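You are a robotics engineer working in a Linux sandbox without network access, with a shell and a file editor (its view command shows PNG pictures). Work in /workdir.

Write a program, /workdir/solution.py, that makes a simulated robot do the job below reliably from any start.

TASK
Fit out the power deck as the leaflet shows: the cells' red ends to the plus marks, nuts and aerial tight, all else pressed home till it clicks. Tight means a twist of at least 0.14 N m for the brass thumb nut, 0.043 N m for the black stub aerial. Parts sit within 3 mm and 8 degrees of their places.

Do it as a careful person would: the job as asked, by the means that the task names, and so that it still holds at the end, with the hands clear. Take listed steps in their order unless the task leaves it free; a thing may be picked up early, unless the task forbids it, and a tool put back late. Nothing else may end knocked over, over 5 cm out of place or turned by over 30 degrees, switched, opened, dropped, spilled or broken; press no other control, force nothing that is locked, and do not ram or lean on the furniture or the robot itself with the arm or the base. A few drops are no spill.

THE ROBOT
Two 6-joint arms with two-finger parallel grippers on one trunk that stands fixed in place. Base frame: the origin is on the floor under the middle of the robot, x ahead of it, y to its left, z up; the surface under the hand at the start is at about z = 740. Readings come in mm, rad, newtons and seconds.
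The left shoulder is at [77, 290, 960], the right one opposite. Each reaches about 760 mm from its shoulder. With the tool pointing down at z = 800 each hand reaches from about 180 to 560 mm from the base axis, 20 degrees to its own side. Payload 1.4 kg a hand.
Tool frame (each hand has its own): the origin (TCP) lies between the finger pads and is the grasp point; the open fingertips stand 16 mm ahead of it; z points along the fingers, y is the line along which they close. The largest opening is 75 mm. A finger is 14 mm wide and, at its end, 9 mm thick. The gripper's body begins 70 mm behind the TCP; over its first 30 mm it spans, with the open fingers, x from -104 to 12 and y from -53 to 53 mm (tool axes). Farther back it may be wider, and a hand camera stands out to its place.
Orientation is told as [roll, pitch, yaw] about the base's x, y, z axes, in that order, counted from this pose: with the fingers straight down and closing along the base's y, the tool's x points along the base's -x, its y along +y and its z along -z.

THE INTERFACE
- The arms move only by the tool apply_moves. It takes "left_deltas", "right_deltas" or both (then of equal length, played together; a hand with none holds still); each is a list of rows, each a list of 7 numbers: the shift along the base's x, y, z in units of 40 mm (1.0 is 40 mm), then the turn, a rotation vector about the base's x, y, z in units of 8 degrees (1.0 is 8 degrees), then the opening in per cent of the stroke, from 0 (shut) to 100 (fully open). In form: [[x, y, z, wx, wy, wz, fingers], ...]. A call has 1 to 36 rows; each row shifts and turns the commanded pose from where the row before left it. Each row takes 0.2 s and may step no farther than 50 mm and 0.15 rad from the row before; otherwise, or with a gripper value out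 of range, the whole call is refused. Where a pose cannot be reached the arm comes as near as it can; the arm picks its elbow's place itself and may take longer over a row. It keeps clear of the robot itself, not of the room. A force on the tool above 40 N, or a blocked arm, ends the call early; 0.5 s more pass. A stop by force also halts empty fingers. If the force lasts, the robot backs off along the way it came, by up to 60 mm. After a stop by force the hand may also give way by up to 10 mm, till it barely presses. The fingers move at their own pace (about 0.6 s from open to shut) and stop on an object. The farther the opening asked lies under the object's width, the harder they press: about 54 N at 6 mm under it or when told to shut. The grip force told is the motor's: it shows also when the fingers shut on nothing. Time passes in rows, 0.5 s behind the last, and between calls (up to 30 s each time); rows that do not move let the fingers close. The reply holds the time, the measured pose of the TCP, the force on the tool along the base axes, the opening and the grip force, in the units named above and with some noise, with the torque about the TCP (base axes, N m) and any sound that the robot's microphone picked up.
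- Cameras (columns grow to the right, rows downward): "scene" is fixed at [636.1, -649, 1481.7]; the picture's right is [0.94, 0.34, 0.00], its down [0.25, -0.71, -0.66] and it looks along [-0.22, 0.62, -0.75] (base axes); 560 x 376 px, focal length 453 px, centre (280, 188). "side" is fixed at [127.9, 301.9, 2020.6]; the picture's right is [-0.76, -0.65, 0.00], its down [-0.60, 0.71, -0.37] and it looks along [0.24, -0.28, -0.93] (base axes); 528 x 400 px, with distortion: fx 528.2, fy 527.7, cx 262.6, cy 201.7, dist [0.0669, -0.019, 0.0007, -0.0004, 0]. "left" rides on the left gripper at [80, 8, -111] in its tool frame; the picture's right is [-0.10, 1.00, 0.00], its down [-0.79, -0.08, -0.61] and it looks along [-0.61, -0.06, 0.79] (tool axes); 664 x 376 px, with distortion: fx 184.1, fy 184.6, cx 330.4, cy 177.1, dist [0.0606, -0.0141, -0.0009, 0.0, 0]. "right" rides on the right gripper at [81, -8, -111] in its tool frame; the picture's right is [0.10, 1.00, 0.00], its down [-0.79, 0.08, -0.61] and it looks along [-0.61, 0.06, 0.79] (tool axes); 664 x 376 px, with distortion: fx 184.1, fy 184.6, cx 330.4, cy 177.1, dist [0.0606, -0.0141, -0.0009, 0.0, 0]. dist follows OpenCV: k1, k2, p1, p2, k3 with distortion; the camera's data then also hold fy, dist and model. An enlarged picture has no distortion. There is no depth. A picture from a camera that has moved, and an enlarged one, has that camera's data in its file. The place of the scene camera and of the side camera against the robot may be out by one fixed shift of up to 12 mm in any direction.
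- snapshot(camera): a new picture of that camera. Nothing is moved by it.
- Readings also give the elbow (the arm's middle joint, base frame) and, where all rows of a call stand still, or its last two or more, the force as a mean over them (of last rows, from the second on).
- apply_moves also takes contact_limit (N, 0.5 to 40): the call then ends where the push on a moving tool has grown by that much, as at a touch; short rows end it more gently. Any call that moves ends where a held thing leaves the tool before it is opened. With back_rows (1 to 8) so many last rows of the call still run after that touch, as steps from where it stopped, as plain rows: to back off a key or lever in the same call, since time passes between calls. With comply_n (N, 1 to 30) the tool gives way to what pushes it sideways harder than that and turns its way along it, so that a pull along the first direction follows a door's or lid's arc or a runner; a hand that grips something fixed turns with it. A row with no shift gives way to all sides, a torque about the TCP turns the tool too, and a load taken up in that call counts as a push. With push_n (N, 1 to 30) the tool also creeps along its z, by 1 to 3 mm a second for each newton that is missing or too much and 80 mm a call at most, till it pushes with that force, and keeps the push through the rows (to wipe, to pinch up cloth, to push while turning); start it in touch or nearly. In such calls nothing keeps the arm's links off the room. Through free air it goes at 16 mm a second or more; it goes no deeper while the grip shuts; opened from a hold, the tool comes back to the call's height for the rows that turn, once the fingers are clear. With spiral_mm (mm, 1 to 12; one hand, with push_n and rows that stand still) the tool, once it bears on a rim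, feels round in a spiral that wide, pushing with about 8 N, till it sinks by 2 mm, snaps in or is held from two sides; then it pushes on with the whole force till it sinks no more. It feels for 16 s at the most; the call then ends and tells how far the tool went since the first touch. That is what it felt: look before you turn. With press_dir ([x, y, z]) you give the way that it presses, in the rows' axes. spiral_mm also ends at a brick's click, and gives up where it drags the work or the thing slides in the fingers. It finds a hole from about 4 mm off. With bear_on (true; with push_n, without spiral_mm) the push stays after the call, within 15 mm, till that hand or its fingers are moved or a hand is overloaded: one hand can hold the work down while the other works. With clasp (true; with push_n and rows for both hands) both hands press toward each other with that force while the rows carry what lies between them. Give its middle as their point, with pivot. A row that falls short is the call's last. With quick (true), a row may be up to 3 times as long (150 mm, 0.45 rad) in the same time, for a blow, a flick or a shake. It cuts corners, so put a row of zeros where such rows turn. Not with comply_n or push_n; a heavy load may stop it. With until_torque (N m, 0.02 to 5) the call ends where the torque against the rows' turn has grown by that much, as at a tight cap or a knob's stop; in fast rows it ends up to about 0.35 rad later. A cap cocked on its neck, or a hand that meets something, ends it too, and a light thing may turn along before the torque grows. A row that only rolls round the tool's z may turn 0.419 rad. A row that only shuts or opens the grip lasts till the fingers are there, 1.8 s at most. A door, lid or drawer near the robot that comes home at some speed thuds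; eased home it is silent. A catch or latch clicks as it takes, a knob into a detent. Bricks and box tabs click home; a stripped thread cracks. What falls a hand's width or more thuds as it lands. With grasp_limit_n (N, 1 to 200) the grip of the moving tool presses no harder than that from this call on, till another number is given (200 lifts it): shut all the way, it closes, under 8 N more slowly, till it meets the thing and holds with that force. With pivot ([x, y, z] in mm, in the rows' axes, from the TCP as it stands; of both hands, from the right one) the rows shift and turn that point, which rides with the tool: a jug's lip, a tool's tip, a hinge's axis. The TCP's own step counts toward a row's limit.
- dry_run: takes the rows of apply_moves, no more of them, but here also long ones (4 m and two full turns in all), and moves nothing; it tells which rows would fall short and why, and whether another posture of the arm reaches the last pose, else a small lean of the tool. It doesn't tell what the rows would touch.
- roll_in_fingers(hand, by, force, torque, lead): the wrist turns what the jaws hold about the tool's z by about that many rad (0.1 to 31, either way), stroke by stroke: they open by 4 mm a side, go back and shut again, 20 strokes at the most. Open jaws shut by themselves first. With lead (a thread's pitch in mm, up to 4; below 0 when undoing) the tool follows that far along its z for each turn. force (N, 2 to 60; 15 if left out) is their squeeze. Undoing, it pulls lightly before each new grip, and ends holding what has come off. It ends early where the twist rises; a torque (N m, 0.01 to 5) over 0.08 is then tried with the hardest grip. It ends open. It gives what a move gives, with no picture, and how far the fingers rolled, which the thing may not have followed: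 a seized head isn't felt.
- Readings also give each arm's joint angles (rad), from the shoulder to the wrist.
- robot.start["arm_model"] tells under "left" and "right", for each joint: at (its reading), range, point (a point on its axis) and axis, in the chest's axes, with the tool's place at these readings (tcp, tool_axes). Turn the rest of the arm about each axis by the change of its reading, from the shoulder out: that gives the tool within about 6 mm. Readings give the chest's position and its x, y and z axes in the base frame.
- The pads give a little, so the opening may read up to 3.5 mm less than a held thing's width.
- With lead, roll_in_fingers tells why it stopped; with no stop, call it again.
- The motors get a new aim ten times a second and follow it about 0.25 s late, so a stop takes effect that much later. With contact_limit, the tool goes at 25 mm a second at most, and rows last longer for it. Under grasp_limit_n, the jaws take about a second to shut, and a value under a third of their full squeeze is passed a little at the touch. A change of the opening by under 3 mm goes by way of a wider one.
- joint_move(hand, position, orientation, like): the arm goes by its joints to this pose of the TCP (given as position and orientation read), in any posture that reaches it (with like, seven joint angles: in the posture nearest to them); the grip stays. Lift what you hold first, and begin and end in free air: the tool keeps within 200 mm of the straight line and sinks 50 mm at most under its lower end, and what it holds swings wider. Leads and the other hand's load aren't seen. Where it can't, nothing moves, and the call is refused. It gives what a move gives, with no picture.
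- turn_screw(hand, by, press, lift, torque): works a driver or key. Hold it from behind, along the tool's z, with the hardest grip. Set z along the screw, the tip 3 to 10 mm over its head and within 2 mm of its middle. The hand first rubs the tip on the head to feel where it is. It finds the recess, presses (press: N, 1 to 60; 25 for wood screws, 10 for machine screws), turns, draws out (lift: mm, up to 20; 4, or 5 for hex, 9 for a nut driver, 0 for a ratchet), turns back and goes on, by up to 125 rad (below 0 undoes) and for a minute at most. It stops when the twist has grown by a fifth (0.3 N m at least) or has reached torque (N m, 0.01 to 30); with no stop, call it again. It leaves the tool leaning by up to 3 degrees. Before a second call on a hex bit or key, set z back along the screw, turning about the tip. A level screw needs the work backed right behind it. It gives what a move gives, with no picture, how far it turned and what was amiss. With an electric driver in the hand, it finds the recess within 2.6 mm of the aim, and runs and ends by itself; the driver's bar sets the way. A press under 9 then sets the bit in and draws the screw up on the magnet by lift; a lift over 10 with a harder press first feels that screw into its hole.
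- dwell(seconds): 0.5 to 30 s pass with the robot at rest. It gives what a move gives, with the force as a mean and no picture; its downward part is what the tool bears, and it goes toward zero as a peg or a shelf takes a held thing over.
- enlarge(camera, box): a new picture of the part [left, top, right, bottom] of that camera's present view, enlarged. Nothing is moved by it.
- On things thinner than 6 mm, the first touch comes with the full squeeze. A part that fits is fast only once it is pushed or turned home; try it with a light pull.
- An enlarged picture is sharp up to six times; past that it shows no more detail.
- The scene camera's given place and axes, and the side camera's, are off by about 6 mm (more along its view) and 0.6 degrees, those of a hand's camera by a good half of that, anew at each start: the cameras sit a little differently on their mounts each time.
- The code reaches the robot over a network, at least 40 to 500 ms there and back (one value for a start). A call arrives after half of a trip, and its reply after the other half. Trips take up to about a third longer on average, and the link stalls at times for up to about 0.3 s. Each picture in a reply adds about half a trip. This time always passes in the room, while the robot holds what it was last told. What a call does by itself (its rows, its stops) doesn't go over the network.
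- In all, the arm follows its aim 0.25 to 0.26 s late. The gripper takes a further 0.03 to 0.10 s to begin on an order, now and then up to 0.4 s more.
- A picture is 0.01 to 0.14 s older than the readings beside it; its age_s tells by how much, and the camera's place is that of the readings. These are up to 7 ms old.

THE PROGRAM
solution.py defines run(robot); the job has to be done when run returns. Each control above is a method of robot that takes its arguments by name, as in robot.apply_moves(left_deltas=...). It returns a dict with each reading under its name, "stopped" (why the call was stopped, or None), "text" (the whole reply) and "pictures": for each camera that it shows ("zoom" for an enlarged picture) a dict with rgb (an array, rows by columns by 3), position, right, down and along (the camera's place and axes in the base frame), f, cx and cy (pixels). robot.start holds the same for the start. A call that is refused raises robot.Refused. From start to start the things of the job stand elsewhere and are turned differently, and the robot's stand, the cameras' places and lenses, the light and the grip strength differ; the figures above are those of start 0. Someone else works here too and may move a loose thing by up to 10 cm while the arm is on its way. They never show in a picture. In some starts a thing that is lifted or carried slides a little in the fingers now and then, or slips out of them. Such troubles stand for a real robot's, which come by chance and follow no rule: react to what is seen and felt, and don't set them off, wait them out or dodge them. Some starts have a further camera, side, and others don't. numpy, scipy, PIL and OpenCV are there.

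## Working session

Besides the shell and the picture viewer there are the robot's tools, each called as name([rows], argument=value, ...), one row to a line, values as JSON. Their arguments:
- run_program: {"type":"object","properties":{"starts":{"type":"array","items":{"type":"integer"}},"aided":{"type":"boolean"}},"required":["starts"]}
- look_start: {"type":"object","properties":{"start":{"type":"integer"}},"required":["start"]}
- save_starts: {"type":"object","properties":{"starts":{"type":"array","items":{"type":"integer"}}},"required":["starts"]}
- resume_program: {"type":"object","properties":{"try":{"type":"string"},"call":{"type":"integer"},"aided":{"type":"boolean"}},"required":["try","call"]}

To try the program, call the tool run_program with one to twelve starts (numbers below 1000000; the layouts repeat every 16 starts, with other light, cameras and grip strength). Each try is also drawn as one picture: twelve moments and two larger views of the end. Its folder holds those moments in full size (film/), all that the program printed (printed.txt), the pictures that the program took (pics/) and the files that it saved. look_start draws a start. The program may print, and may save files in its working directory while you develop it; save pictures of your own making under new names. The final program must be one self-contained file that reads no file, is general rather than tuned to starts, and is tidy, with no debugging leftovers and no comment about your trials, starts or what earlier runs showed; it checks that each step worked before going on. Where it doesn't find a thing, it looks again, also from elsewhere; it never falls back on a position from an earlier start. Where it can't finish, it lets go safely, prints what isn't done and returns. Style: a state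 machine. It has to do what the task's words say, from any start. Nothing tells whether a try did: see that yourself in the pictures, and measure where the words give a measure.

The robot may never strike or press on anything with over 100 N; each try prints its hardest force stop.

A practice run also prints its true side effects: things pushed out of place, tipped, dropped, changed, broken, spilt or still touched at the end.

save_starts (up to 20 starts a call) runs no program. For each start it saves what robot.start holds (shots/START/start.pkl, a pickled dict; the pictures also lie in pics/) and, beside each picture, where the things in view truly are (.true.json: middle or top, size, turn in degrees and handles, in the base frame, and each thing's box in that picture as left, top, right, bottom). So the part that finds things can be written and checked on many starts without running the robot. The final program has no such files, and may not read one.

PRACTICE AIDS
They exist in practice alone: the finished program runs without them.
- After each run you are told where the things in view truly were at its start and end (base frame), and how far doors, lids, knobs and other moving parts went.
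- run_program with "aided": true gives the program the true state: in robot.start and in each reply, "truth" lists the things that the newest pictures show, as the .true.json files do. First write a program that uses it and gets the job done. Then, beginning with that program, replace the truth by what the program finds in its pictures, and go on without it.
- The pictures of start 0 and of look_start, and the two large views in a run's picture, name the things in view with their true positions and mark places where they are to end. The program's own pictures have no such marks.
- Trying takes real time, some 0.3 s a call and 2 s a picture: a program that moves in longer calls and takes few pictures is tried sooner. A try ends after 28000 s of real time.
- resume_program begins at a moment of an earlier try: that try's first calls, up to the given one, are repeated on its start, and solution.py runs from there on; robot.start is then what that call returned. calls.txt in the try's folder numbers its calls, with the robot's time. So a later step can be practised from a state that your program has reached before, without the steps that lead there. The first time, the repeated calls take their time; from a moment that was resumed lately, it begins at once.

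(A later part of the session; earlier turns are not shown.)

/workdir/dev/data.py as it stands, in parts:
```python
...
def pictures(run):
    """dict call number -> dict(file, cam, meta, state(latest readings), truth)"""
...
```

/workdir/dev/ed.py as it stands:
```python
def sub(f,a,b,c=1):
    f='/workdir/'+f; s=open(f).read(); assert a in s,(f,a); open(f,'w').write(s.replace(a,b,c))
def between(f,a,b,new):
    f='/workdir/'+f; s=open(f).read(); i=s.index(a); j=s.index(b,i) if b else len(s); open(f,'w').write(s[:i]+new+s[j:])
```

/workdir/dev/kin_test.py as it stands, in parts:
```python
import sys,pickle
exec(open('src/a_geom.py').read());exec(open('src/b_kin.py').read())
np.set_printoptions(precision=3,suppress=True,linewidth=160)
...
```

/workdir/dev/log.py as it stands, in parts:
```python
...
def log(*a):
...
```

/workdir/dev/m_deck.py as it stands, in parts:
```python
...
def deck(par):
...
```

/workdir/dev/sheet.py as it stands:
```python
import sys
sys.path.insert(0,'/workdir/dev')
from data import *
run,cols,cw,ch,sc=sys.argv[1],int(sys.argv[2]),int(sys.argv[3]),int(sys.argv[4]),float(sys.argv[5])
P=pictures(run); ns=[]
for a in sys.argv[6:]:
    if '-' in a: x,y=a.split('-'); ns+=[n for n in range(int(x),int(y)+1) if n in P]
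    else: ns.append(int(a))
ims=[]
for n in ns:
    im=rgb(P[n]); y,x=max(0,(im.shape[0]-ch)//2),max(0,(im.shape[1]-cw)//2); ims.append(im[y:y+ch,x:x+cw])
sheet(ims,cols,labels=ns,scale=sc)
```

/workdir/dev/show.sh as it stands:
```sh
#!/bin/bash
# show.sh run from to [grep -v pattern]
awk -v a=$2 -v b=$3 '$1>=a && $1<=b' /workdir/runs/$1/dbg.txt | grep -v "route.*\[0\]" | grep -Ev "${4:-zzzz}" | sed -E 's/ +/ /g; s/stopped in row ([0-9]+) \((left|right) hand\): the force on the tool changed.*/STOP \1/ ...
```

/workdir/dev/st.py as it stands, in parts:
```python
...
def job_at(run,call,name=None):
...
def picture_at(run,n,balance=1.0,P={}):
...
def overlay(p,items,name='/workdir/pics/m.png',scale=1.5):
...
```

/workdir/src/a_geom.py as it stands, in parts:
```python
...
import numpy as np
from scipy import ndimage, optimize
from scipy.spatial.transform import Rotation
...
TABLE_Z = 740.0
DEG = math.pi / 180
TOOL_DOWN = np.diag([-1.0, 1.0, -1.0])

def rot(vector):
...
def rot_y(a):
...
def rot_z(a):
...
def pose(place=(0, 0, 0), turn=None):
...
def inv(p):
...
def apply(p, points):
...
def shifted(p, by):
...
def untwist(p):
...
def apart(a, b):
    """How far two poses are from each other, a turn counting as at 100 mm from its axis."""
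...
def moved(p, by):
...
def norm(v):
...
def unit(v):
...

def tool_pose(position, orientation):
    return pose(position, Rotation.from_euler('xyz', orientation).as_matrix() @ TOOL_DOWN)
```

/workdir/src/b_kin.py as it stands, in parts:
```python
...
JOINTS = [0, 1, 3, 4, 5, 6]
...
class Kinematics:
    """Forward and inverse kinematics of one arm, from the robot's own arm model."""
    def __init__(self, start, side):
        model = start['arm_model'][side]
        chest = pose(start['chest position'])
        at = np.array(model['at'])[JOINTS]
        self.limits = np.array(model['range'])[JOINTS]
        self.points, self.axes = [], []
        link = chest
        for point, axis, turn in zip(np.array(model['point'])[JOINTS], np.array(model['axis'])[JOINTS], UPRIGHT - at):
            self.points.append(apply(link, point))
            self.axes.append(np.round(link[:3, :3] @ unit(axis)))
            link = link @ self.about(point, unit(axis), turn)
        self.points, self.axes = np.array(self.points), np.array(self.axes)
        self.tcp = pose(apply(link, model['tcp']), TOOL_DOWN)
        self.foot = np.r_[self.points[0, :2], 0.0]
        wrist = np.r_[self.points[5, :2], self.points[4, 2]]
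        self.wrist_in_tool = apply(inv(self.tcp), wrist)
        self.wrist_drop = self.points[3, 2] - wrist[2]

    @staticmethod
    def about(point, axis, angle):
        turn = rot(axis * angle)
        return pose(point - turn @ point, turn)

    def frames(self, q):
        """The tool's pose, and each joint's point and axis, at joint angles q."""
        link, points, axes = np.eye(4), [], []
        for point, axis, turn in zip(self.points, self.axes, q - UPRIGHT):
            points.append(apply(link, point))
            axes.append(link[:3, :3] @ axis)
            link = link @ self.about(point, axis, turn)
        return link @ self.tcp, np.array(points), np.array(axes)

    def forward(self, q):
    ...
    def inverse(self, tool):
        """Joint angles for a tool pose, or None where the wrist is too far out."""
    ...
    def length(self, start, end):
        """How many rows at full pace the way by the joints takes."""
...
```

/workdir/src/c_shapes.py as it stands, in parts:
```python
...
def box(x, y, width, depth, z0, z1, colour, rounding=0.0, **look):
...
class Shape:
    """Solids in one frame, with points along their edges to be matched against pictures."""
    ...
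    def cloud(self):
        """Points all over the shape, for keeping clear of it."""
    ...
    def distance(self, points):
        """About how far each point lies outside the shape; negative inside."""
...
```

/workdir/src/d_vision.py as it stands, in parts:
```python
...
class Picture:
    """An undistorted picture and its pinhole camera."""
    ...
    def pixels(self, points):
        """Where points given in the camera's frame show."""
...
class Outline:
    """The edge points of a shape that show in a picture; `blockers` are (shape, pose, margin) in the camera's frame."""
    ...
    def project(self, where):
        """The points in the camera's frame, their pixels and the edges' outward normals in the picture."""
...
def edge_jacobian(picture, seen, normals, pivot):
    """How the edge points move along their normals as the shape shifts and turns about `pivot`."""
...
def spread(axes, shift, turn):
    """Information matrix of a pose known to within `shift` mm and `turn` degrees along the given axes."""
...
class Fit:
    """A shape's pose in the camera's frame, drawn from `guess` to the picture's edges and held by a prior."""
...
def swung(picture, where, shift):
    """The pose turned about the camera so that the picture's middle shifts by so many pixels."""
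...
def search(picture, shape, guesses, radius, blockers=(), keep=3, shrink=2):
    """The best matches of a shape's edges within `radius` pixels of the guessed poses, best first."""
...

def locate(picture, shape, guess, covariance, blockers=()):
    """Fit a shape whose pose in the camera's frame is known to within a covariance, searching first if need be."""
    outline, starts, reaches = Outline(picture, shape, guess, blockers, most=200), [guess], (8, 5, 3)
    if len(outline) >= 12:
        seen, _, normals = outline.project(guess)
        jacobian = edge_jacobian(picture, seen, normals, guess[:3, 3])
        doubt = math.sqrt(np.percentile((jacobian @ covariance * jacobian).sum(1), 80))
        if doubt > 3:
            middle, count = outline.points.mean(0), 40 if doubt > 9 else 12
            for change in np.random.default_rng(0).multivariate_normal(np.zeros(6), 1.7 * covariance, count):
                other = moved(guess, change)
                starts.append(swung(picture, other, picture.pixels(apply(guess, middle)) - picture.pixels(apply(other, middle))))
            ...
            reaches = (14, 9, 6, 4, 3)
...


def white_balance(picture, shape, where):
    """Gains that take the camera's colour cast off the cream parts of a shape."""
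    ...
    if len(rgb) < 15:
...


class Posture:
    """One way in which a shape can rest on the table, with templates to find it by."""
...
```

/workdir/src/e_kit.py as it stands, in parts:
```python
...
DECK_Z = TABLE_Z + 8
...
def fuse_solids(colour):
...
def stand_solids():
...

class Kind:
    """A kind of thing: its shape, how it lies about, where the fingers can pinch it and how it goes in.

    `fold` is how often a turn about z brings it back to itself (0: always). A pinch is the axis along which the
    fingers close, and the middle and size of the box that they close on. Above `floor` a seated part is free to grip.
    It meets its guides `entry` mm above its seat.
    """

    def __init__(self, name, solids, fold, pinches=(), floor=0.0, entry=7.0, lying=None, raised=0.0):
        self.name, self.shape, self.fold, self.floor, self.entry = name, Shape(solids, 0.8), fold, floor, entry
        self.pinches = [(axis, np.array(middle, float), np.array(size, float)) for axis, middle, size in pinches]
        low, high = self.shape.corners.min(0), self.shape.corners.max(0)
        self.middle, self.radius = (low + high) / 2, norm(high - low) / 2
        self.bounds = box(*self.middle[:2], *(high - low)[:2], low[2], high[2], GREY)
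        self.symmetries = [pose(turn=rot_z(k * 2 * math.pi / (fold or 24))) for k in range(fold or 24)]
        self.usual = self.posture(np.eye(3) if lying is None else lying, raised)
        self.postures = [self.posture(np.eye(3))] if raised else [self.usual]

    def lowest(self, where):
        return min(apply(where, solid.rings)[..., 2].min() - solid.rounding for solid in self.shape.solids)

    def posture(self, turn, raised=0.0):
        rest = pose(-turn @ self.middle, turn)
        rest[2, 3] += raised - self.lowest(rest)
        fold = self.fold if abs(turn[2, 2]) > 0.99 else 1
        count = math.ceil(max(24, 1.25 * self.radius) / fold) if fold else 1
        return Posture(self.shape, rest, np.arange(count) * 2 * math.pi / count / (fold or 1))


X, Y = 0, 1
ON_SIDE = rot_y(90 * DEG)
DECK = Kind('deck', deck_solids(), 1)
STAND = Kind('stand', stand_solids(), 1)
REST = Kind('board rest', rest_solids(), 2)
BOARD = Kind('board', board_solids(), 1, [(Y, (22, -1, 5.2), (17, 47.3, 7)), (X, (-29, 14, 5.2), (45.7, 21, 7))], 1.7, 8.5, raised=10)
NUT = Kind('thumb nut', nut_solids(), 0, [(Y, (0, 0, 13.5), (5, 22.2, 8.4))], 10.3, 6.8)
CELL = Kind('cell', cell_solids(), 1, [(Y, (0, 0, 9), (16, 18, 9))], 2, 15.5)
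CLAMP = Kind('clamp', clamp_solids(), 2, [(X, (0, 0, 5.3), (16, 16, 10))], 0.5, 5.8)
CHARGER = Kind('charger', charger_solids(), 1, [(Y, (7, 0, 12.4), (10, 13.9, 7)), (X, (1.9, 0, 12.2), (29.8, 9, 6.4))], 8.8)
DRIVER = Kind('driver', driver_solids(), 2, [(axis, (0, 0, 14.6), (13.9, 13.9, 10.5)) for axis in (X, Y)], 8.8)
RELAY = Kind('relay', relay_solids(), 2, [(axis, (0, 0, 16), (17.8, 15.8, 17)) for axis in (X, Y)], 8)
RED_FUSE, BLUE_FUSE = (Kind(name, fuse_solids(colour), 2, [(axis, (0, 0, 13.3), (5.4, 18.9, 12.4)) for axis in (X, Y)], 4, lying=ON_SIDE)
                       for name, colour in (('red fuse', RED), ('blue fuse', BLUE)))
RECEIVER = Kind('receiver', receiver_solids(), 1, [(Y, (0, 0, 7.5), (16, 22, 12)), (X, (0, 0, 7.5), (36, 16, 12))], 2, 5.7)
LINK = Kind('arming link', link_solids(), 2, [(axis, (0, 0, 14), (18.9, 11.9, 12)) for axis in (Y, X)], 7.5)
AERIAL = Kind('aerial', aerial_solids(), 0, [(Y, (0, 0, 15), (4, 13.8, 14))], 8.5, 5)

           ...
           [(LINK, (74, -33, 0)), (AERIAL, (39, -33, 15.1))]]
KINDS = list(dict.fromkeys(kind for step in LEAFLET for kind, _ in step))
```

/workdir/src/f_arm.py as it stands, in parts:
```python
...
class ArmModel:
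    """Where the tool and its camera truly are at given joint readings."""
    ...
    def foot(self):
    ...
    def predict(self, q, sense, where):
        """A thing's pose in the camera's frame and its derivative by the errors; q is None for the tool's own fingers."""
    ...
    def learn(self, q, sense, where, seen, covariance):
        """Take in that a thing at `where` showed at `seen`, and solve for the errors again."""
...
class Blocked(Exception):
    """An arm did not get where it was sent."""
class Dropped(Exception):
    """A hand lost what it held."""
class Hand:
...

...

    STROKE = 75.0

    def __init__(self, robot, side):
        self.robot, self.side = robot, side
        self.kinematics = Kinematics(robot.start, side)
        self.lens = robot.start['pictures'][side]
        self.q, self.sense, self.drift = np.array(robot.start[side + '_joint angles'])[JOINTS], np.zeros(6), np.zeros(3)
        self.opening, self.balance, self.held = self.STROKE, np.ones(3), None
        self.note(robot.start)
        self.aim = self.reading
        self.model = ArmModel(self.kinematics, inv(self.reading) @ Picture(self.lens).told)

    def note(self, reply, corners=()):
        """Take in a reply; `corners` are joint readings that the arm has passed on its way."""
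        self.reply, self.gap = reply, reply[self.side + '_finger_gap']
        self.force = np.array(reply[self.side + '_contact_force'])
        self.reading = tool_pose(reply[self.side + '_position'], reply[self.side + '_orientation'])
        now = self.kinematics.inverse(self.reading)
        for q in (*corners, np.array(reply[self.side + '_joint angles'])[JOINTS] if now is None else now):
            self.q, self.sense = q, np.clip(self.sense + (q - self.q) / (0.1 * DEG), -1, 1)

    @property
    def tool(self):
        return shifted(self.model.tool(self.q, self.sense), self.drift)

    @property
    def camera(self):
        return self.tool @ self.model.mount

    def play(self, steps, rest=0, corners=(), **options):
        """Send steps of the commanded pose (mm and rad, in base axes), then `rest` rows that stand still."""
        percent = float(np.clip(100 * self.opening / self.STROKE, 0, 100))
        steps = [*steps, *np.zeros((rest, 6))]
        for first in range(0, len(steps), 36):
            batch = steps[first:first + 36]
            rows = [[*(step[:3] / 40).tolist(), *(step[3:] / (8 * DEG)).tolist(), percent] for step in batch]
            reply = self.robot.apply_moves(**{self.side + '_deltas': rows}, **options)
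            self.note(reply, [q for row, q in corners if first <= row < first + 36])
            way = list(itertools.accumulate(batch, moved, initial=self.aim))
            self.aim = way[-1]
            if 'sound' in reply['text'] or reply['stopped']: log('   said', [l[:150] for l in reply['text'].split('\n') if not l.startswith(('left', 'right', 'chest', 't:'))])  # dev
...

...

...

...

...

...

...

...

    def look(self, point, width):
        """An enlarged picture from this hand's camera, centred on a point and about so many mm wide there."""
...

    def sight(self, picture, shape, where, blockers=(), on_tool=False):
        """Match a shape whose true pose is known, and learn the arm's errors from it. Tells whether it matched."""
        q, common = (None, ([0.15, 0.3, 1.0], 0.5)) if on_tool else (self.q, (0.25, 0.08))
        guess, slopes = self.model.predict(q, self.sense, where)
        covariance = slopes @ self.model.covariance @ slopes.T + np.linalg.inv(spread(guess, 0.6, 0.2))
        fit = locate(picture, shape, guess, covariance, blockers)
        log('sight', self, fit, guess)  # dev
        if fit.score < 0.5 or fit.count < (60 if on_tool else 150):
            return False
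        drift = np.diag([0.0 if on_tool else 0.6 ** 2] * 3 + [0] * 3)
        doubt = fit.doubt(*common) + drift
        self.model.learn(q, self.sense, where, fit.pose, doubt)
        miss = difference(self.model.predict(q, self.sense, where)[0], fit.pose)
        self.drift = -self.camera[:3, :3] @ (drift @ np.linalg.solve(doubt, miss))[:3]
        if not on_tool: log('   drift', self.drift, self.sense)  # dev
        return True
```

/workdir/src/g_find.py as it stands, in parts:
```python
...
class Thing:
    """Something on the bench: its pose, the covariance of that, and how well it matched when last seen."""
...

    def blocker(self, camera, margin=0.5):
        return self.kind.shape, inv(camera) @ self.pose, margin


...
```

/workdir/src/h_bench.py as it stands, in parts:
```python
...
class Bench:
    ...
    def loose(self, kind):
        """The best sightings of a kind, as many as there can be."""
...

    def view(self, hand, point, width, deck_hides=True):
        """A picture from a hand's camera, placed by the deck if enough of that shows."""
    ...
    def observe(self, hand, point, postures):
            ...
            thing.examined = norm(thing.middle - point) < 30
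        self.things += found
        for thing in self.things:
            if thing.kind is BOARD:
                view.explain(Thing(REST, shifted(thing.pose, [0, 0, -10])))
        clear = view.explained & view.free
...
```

```bash
cd /workdir; python3 - <<'E'
exec(open('dev/ed.py').read())
between('src/d_vision.py','def locate(','def white_balance','''def locate(picture, shape, guess, covariance, blockers=(), good=0.75):
    """Fit a shape whose pose in the camera's frame is known to within a covariance, searching till the fit is good."""
    outline, information = Outline(picture, shape, guess, blockers, most=200), np.linalg.inv(covariance)
    doubt, chance, fits = 0.0, np.random.default_rng(0), []
    if len(outline) >= 12:
        seen, _, normals = outline.project(guess)
        jacobian = edge_jacobian(picture, seen, normals, guess[:3, 3])
        doubt = math.sqrt(np.percentile((jacobian @ covariance * jacobian).sum(1), 80))
    if doubt <= 3:
        return Fit(picture, shape, guess, guess, information, blockers, (8, 5, 3))
    best, middle = None, outline.points.mean(0)
    for scale in (1.3, 0.7, 2.0, 0.7):
        about = best.pose if scale < 1 else guess
        starts = [about]
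        for change in chance.multivariate_normal(np.zeros(6), scale ** 2 * covariance, 40 if doubt > 9 else 12):
            other = moved(about, change)
            starts.append(swung(picture, other, picture.pixels(apply(about, middle)) - picture.pixels(apply(other, middle))))
        starts = search(picture, shape, starts, min(2.7 * scale * doubt, 150), blockers, keep=4, shrink=3 if doubt > 9 else 2)
        fits += [Fit(picture, shape, start, guess, information, blockers, (14, 9, 6, 4, 3)) for start in starts or [guess]]
        best = max(fits, key=lambda fit: fit.score)
        if best.score > good:
            break
    return best


''')
E
python3 dev/cal.py 017_start16 | grep right | cut -c1-100; python3 dev/cal.py 017_start17 017_start19 017_start22 | awk '{printf "%s ", $4}'
```

```text
017_start16 right 23 0.00 [0. 0. 0.] [0. 0. 0.] maha 0.0 0.0s [32.23 38.08 31.17  3.71  3.16  3.58]
017_start16 right 25 0.00 [0. 0. 0.] [0. 0. 0.] maha 0.0 0.0s [32.23 38.08 31.17  3.71  3.16  3.58]
017_start16 right 28 0.87 [9.97 0.33 1.17] [ 1.48 -1.58  5.8 ] maha 2.0 2.8s [34.56 30.73 29.26  3.2
017_start16 right 30 0.83 [11.69  5.89 -0.86] [-1.15 -0.46  5.39] maha 2.1 1.8s 
017_start16 right 32 0.86 [12.68  6.04  3.29] [-1.36 -0.85  5.12] maha 2.1 3.4s 
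017_start16 right 34 0.89 [12.42  8.9   3.67] [-1.07 -1.19  5.35] maha 2.2 1.7s 
017_start16 right 36 0.90 [13.46  3.23 -3.49] [ 0.27 -0.19  6.18] maha 2.0 1.5s 
017_start16 right 38 0.84 [15.22 17.86 -4.91] [ 1.37 -0.68  6.32] maha 1.8 3.0s 
017_start16 right 41 0.89 [0.48 7.3  4.08] [-1.88 -1.84  5.59] maha 2.4 1.4s 
017_start16 right 43 0.86 [12.99  9.74  0.99] [-0.19 -0.81  6.4 ] maha 2.1 1.4s 
017_start16 right 45 0.88 [9.73 4.31 0.68] [ 0.18 -1.06  6.22] maha 2.1 3.2s 
017_start16 right 47 0.83 [ 9.65 -6.22 -2.84] [ 1.57 -2.16  5.45] maha 2.1 2.8s 
017_start16 right 49 0.90 [-8.87 11.43  7.95] [-2.3  -3.69  3.5 ] maha 2.3 1.2s 
017_start16 right 51 0.91 [-10.49   9.18   2.1 ] [-3.16 -4.55  3.13] maha 2.2 1.3s 
017_start16 right 53 0.90 [15.23 12.65  6.81] [-1.53 -1.41  5.75] maha 2.1 1.5s 
017_start16 right 55 0.90 [ 7.29 -1.48  0.13] [-1.68 -0.36  6.46] maha 2.1 1.7s 
017_start16 right 57 0.94 [ 3.19  6.76 -0.07] [-1.43 -0.58  6.34] maha 2.0 1.9s 
017_start16 right 59 0.91 [ 5.   14.4   0.99] [-1.15 -0.54  6.24] maha 2.0 1.8s 
'cell') 0.90 0.80 0.83 0.87 0.83 0.83 0.85 0.86 0.85 0.90 0.92 0.76 0.77 0.73 0.00 0.00 0.84 0.87 0.88 0.91 0.84 0.82 0.77 0.87 0.82 0.87 'charger') 0.83 0.89 0.88 0.89 0.79 0.83 0.89 0.88 0.89 0.89 0.92 0.83 0.00 0.00 0.87 0.88 0.88 0.86 0.89 0.84 0.87 0.88 0.86 0.87 'cell') 0.86 0.84 0.79 0.82 0.89 0.79 0.78 0.86 0.78 0.83 0.00 0.00 0.91 0.89 0.89 0.81 0.84 0.90 0.86 0.88 0.93 0.92 0.88 0.00 0.84 
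```

```bash
cd /workdir; python3 dev/sheet.py 017_start19 2 664 376 1 464 467 2>&1 | tail -1;  W=200 dev/show.sh 017_start19 463 470 'said|route'
```

```text
KeyError: 464
463 TROUBLE Blocked('the arm fell short')
463 == choose t 1268.9
465 sight right score 0.88 1430 [-0.81 -2.8 -1.08] [ 0.12 -0.12 0.11]
465 drift [1.89 1.44 0.17] [-0.01 -1. -1. 1. -1. -0.6 ]
465 observe right [198.2 14.27 -2.85] [('driver', 0.84), ('charger', 0.59)]
465 plan charger right tilt 0.0 cost 0.5 seat [72. 33. 9.7] spare 1.1 width 13.9 [-7. 0. 25.9]
467 sight right score 0.86 31 [-0.06 -0.21 0.05] [-0.02 0.01 0.01]
467 close 0.28 0.52 [-9.38 9.5 0.31 1.82 3.32 -2.51] lowest 3.33
467 == choose t 1278.4
469 sight right score 0.87 1341 [-0.43 -0.53 -0.93] [ 0.09 -0.2 0.09]
469 drift [ 0.52 0.52 -0.28] [-1. -1. -1. 1. 1. 1.]
469 observe right [197.7 13.7 3.4] [('driver', 0.82), ('charger', 0.5), ('relay', 0.35), ('relay', 0.34)]
```

View /workdir/pics/m.png

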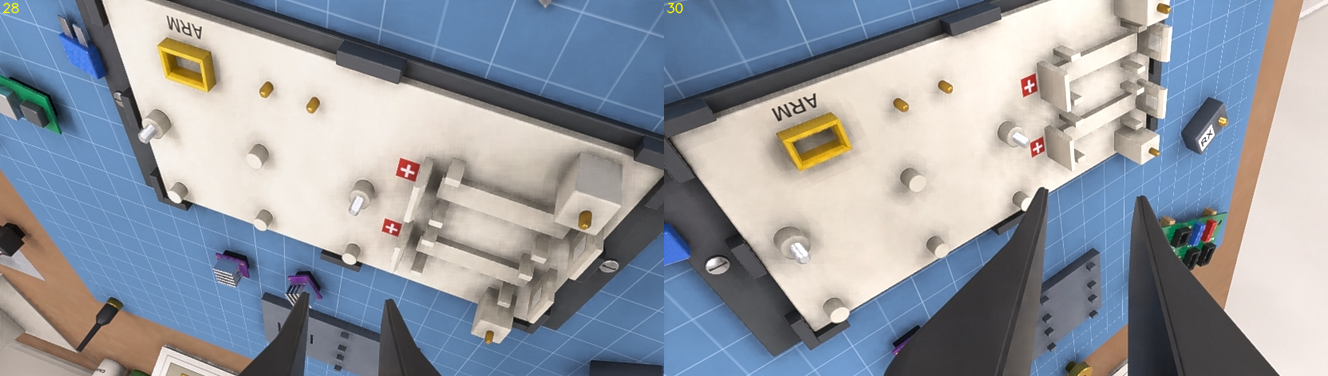

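```bash
cd /workdir; cat > /tmp/a.py <<'E'
exec(open('/workdir/dev/st.py').read())
run='017_start19'; job=job_at(run,465,'approach'); h=job.move.hand; th=job.thing
P=pictures(run); p=picture_at(run,465,h.balance); ims=[overlay(p,[(CHARGER.shape,inv(h.camera)@th.pose)],None,1)]
h.drift*=0; h.note(P[467]['state']); p=picture_at(run,467,h.balance); ims.append(overlay(p,[(CHARGER.shape,inv(h.camera)@th.pose)],None,1))
print(untwist(th.pose)); cv2.imwrite('/workdir/pics/m.png',np.hstack(ims)[:,:,::-1])
E
python3 /tmp/a.py
```

```text
state (465, 'approach', 'charger')
[ 346.66 -207.66  743.65    0.      0.     -2.43]
```

View /workdir/pics/m.png

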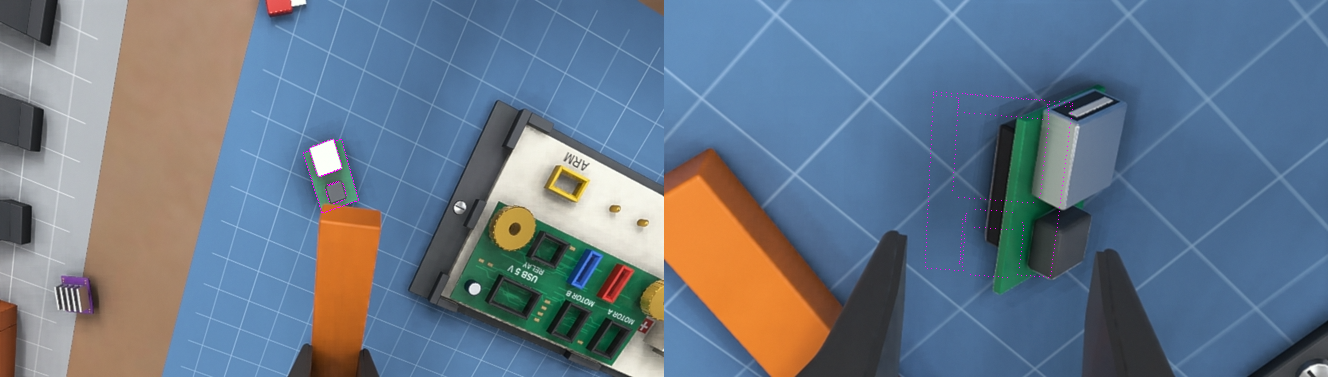

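```bash
cd /workdir; python3 - <<'E'
exec(open('dev/ed.py').read())
between('src/f_arm.py','    STROKE = 75.0','    def look(self','''    STROKE = 75.0
    STIFFNESS = 1.5    # newtons for each mm that the commanded pose lies beyond a touch
    GIVE = 0.16        # mm for each newton that the arm bends unseen by its motors

    def __init__(self, robot, side):
        self.robot, self.side = robot, side
        self.kinematics = Kinematics(robot.start, side)
        self.lens = robot.start['pictures'][side]
        self.q, self.sense, self.drift = np.array(robot.start[side + '_joint angles'])[JOINTS], np.zeros(6), np.zeros(3)
        self.opening, self.balance, self.held, self.clicks = self.STROKE, np.ones(3), None, 0
        self.note(robot.start)
        self.aim = self.reading
        self.model = ArmModel(self.kinematics, inv(self.reading) @ Picture(self.lens).told)

    def note(self, reply, corners=()):
        """Take in a reply; `corners` are joint readings that the arm has passed on its way."""
        self.gap, self.torque = reply[self.side + '_finger_gap'], np.array(reply[self.side + '_wrist_torque'])
        self.force = np.array(reply.get(self.side + '_mean force', reply[self.side + '_contact_force']))
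        self.reading = tool_pose(reply[self.side + '_position'], reply[self.side + '_orientation'])
        self.clicks += any(sound in reply.get('heard', '') for sound in ('snap', 'click'))
        self.reply = reply  # dev
        now = self.kinematics.inverse(self.reading)
        for q in (*corners, np.array(reply[self.side + '_joint angles'])[JOINTS] if now is None else now):
            self.q, self.sense = q, np.clip(self.sense + (q - self.q) / (0.1 * DEG), -1, 1)

    @property
    def tool(self):
        return shifted(self.model.tool(self.q, self.sense), self.drift)

    @property
    def camera(self):
        return self.tool @ self.model.mount

    @property
    def lag(self):
        """The shift and turn by which the commanded pose lies beyond the tool."""
        return (difference(self.reading, self.aim).reshape(2, 3) @ self.model.foot[:3, :3].T).ravel()

    @property
    def home(self):
        """A pose out of the way of the work and of the other arm."""
        side = np.sign(self.kinematics.foot[1])
        return self.model.foot @ pose(self.kinematics.foot + [165, side * 130, 1000], rot_z(side * 0.5) @ TOOL_DOWN)

    def play(self, steps, corners=(), **options):
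        """Send steps of the commanded pose, in mm and rad along the axes of the readings."""
        percent = float(np.clip(100 * self.opening / self.STROKE, 0, 100))
        for first in range(0, len(steps), 36):
            batch = steps[first:first + 36]
            rows = [[*(step[:3] / 40).tolist(), *(step[3:] / (8 * DEG)).tolist(), percent] for step in batch]
            reply = self.robot.apply_moves(**{self.side + '_deltas': rows}, **options)
            self.note(reply, [q for row, q in corners if first <= row < first + 36])
            self.aim, why = functools.reduce(moved, batch, self.aim), reply['stopped'] or ''
            if why or 'heard' in reply: log('   said', why[:90], reply.get('heard', ''))  # dev
            if why and 'shut on nothing' not in why:
                self.aim = self.reading
                if 'left the tool' not in why:
                    raise Blocked(why)
            if self.held and self.gap < self.held.width - 5 or 'left the tool' in why:
                raise Dropped('a part slipped out of the fingers')

    def joints(self, tool):
        q = self.model.joints(shifted(tool, -self.drift), self.sense)
        if q is None:
            raise Blocked('a pose is out of reach')
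        return q

    def follow(self, joints, corners=(), **options):
        """Play a path given as joint readings, from where the arm is."""
        poses, steps = [self.aim] + [self.kinematics.forward(q) for q in joints], []
        for step in (difference(a, b) for a, b in zip(poses, poses[1:])):
            parts = math.ceil(max(norm(step[:3]) / 49, norm(step[3:]) / 0.148, 0.1))
            steps += [step / parts] * parts
        self.play(steps, corners, **options)

    def line(self, target, pace=10.0, **options):
        """Move straight to a pose, by about `pace` mm a row, easing in and out."""
        start = moved(self.tool, self.lag)
        way, bend = difference(start, target), np.abs(self.joints(target) - self.joints(start))[:4].max()
        rows = math.ceil(1.2 * max(norm(way[:3]), 100 * norm(way[3:]), 220 * bend, 0.1) / pace)
        self.follow([self.joints(moved(start, way * share)) for share in eased(rows)], **options)

    def path(self, targets):
        """Joint readings, row by row, that lead through these poses and ease in and out at each; and the corners."""
        path, corners = [self.q], []
        for target in targets:
            start, end = path[-1], self.joints(target)
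            rows = math.ceil(1.5 * max(self.kinematics.length(start, end), np.abs(end - start)[:3].max() / 0.16)) + 1
            corners.append((len(path) - 1, start))
            path += [start + (end - start) * share for share in eased(rows)]
        return path[1:], corners

    def swing(self, *targets):
        """Move through free air, by the joints."""
        self.drift = np.zeros(3)
        self.follow(*self.path(targets))
        lag, miss = difference(self.aim, self.reading), difference(self.tool, targets[-1])
        if norm(miss[:3]) > 15 or norm(miss[3:]) > 5 * DEG:
            raise Blocked('the arm fell short')
        self.aim = moved(self.aim, 0.2 * lag)

    def shift(self, by, **options):
        """Shift the commanded pose, whatever the arm has done so far."""
        self.line(shifted(moved(self.tool, self.lag), by), **options)

    def settle(self, target, within=0.5):
        """Move straight to a pose, and make up for what the joints' friction leaves undone."""
        self.line(target)
        for _ in range(2):
            miss = difference(self.tool, target)[:3]
            if norm(miss[:2]) < within and abs(miss[2]) < 2:
                break
            self.shift(0.5 * miss)

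    def advance(self, target, way=DOWN, step=3.0):
        """Go along a line to a pose in short steps, or till the tool meets something. Tells whether it met something."""
        for _ in range(40):
            before = self.tool
            miss = difference(before, target)[:3]
            ahead = miss @ way
            if ahead < 0.6:
                break
            stride = min(step, ahead)
            self.shift(way * stride + 0.4 * (miss - ahead * way))
            if self.lag[:3] @ way > 2.6 and difference(before, self.tool)[:3] @ way < 0.5 * stride + 0.1:
                return True
        return False

    def bear(self, force, **options):
        """Lean straight down, on what the tool touches, with so many newtons."""
        self.shift(DOWN * (force / self.STIFFNESS + self.lag[2]), **options)

    def stir(self, radius):
        """Bear down lightly and go round in a spiral, out and back, so that what is held finds its hole."""
        shares = np.linspace(0, 1, 36)
        reach, angles = radius * np.minimum(shares / 0.7, (1 - shares) / 0.3), 7 * radius * shares
        start = shifted(moved(self.tool, self.lag), DOWN * (2.5 + self.lag[2]))
        self.follow([self.joints(shifted(start, [r * math.cos(a), r * math.sin(a), 0])) for r, a in zip(reach, angles)])

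    def press(self, most):
        """Push down ever harder, up to so many newtons or till something clicks. Tells whether it clicked."""
        clicks = self.clicks
        for _ in range(24):
            if self.clicks > clicks or self.force[2] > most:
                break
            self.shift(DOWN * 2.2)
            log('    push', self.tool[2, 3] - DECK_Z, self.force, self.lag[:3], self.gap)  # dev
        return self.clicks > clicks

    def grip(self, opening, squeeze=200):
        self.opening = opening
        self.play([np.zeros(6)], grasp_limit_n=squeeze)

''')
between('src/f_arm.py','    def sight(self',None,'''    def sight(self, picture, shape, where, blockers=(), on_tool=False):
        """Match a shape whose true pose is known, and learn the arm's errors from it. Tells whether it matched."""
        q, common = (None, ([0.15, 0.3, 1.0], 0.5)) if on_tool else (self.q, (0.25, 0.08))
        guess, slopes = self.model.predict(q, self.sense, where)
        covariance = slopes @ self.model.covariance @ slopes.T + np.linalg.inv(spread(guess, 0.7, 0.2))
        fit = locate(picture, shape, guess, covariance, blockers, good=0.7)
        log('sight', self, fit, guess)  # dev
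        if fit.score < (0.55 if apart(guess, fit.pose) < 4 else 0.68) or fit.count < (60 if on_tool else 150):
            return False
        drift = np.diag([0.0 if on_tool else 0.6 ** 2] * 3 + [0] * 3)
        doubt = fit.doubt(*common) + drift
        self.model.learn(q, self.sense, where, fit.pose, doubt)
        miss = difference(self.model.predict(q, self.sense, where)[0], fit.pose)
        self.drift = -self.camera[:3, :3] @ (drift @ np.linalg.solve(doubt, miss))[:3]
        return True
''')
sub('src/a_geom.py','TOOL_DOWN = np.diag([-1.0, 1.0, -1.0])','DOWN = np.array([0.0, 0.0, -1.0])\nTOOL_DOWN = np.diag([-1.0, 1.0, -1.0])')
sub('src/a_geom.py','def tool_pose(','''def eased(rows):
    """Shares of a way, row by row, that start and end gently."""
    return (1 - np.cos(np.arange(1, rows + 1) * math.pi / rows)) / 2


def turned_about(point, turn):
    return pose(point - turn @ point, turn)


def tool_pose(''')
between('src/b_kin.py','    @staticmethod\n    def about','    def frames','')
sub('src/b_kin.py','link @ self.about(point, unit(axis), turn)','link @ turned_about(point, rot(unit(axis) * turn))')
sub('src/b_kin.py','link @ self.about(point, axis, turn)','link @ turned_about(point, rot(axis * turn))')
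sub('src/a_geom.py','from scipy import ndimage, optimize','from scipy import ndimage, spatial')
E
grep -n "optimize" src/*.py
```

```text
(no output)
```

```bash
cd /workdir; python3 - <<'E'
exec(open('dev/ed.py').read())
between('src/e_kit.py','class Kind:','X, Y = 0, 1','''class Kind:
    """A kind of thing: its shape, how it lies about, where the fingers can pinch it and how it goes in.

    `fold` is how often a turn about z brings it back to itself (0: always). A pinch is the axis along which the
    fingers close, and the middle and size of the box that they close on. Above `floor` a seated part is free to grip.
    It meets its guides `entry` mm above its seat. A part on a thread is tight at a twist of `tight` N m.
    """

    def __init__(self, name, solids, fold, pinches=(), floor=0.0, entry=7.0, tight=0.0, lying=None, raised=0.0):
        self.name, self.shape, self.fold, self.floor, self.entry, self.tight = name, Shape(solids, 0.8), fold, floor, entry, tight
        self.pinches = [(axis, np.array(middle, float), np.array(size, float)) for axis, middle, size in pinches]
        low, high = self.shape.corners.min(0), self.shape.corners.max(0)
        self.middle, self.radius, self.top = (low + high) / 2, norm(high - low) / 2, high[2]
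        self.bounds = box(*self.middle[:2], *(high - low)[:2], low[2], high[2], GREY)
        self.symmetries = [pose(turn=rot_z(k * 2 * math.pi / (fold or 24))) for k in range(fold or 24)]
        self.usual = self.posture(np.eye(3) if lying is None else lying, raised)
        self.at_rest = self.posture(np.eye(3)) if raised else self.usual

    def lowest(self, where):
        return min(apply(where, solid.rings)[..., 2].min() - solid.rounding for solid in self.shape.solids)

    def posture(self, turn, raised=0.0):
        rest = pose(-turn @ self.middle, turn)
        rest[2, 3] += raised - self.lowest(rest)
        fold = self.fold if abs(turn[2, 2]) > 0.99 else 1
        count = math.ceil(max(24, 1.25 * self.radius) / fold) if fold else 1
        return Posture(self.shape, rest, np.arange(count) * 2 * math.pi / count / (fold or 1))

    @functools.cached_property
    def postures(self):
        """The ways in which the part can come to rest on the table, the proper one first."""
        points = [solid.rings.reshape(-1, 3) for solid in self.shape.solids]
        centre = np.average([p.mean(0) for p in points], axis=0, weights=[spatial.ConvexHull(p).volume for p in points])
        faces = spatial.ConvexHull(self.shape.corners - centre).equations
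        faces = faces[np.argsort(-faces[:, 3])]
        stable = ((faces[:, :3] * -faces[:, 3:]) @ faces[:, :3].T + faces[:, 3] < 1e-3).all(1) & (faces[:, 3] > 2.2 * faces[0, 3])
        found = [self.at_rest]
        for up in -faces[stable & (self is not CELL), :3]:
            up = up if self.fold else np.array([norm(up[:2]), 0, up[2]])
            if all(other.rest[2, :3] @ turn[:3, :3] @ up < math.cos(12 * DEG) for other in found for turn in self.symmetries):
                found.append(self.posture(rot_y(-math.acos(np.clip(up[2], -1, 1))) @ rot_z(-math.atan2(up[1], up[0]))))
        return found


''')
sub('src/e_kit.py',"10.3, 6.8)","10.3, 6.8, tight=0.14)")
sub('src/e_kit.py',"(4, 13.8, 14))], 8.5, 5)","(4, 13.8, 14))], 8.5, 5, tight=0.043)")
sub('src/e_kit.py',"RED_FUSE, BLUE_FUSE = (Kind(name, fuse_solids(colour), 2, [(axis, (0, 0, 13.3), (5.4, 18.9, 12.4)) for axis in (X, Y)], 4, lying=ON_SIDE)\n                       for name, colour in (('red fuse', RED), ('blue fuse', BLUE)))",
"FUSES = RED_FUSE, BLUE_FUSE = [Kind(name, fuse_solids(colour), 2, [(Y, (0, 0, 13.3), (5.4, 18.9, 12.4))], 4, lying=ON_SIDE)\n                               for name, colour in (('red fuse', RED), ('blue fuse', BLUE))]")
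sub('src/e_kit.py',"KINDS = list(","""
# Upright faces of the jig and of the clamp that a fuse's blades can be pushed against: x points out of each
WALLS = [pose(place, rot_z(facing * DEG)) for s in (1, -1) for place, facing in (
    *[((x, s * 55.4, -1.2), s * 90) for x in (-106, 0, 106)],
    *[((s * 115.4, y, -1.2), 90 - s * 90) for y in (-45.8, 45.8)],
    *[((-88 + s * 8, y, 29.6), 90 - s * 90) for y in (-30, 0, 30)])]
KINDS = list(""")

sub('src/g_find.py','''    def blocker(self, camera, margin=0.5):
        return self.kind.shape, inv(camera) @ self.pose, margin
''','''    def flipped(self):
        """The thing turned end for end where it lies."""
        return Thing(self.kind, turned_about(self.middle, rot_z(math.pi)) @ self.pose, self.covariance, self.quality)

    def blocker(self, camera, margin=0.5):
        return self.kind.shape, inv(camera) @ self.pose, margin


class Load(Thing):
    """A part between the fingers, with its pose in the tool's frame."""

    def __init__(self, kind, where, width):
        super().__init__(kind, where)
        self.width = width

    @property
    def tilt(self):
        """The angle between the fingers and the way in which the part goes in."""
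        return math.acos(np.clip(-self.pose[2, 2], -1, 1))
''')
sub('src/h_bench.py','''    def view(self, hand''','''    def rest(self, thing, eye):
        """Slide a thing along the line of sight to where it rests: on the table, the cells' stand or the deck."""
        low = thing.kind.lowest(thing.pose) - TABLE_Z
        ray = (thing.middle - eye) / (thing.middle - eye)[2]
        thing.pose = shifted(thing.pose, ray * (10 * (thing.kind is BOARD and low > 5) - low))
        supports = [(self.assembly, self.deck)] + [(STAND_BASE, stand.pose) for stand in self.loose(STAND) if stand is not thing]
        for _ in range(45 * (thing.kind is not STAND)):
            points = apply(thing.pose, thing.kind.shape.cloud[::3])
            if all(shape.distance(apply(inv(where), points)).min() > -1.2 for shape, where in supports):
                break
            thing.pose = shifted(thing.pose, ray)

    def view(self, hand''')
sub('src/h_bench.py','''        self.things += found
''','''        self.things += found
        for thing in sorted(found, key=lambda thing: thing.kind is not STAND):
            self.rest(thing, view.camera[:3, 3])
''')
sub('src/e_kit.py',"REST = Kind(","STAND_BASE = Shape(stand_solids()[:1])\nREST = Kind(")
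E
cat > /tmp/a.py <<'E'
exec(open('/workdir/dev/st.py').read())
for k in KINDS: print(k.name,[ (tuple(np.round(p.rest[2,:3],2).tolist())) for p in k.postures])
E
python3 /tmp/a.py
```

```text
board [(0.0, 0.0, 1.0)]
thumb nut [(0.0, 0.0, 1.0), (0.0, 0.0, -1.0), (0.85, 0.0, 0.52), (1.0, 0.0, 0.0)]
cell [(0.0, 0.0, 1.0)]
clamp [(0.0, 0.0, 1.0), (-0.0, -0.0, -1.0), (-1.0, -0.0, 0.0)]
charger [(0.0, 0.0, 1.0), (0.11, 0.0, -0.99), (0.0, 0.83, 0.56), (0.0, -0.83, 0.56), (0.0, -0.82, -0.57), (0.0, 0.82, -0.57), (-0.83, -0.0, 0.55)]
driver [(0.0, 0.0, 1.0), (-0.93, 0.0, 0.38), (1.0, 0.0, 0.0), (0.0, 0.93, 0.37), (0.0, -0.94, -0.34), (0.0, 1.0, 0.0), (-0.0, -0.0, -1.0)]
blue fuse [(-1.0, 0.0, 0.0)]
red fuse [(-1.0, 0.0, 0.0)]
relay [(0.0, 0.0, 1.0), (0.0, 1.0, 0.0), (1.0, 0.0, 0.0), (-0.0, -0.0, -1.0)]
receiver [(0.0, 0.0, 1.0), (0.0, -1.0, 0.0), (0.0, 1.0, 0.0), (0.18, 0.0, -0.98), (0.0, -0.64, -0.77), (0.0, 0.64, -0.77)]
arming link [(0.0, 0.0, 1.0), (0.0, 1.0, 0.0), (-1.0, -0.0, 0.0)]
aerial [(0.0, 0.0, 1.0), (1.0, 0.0, 0.0)]
```

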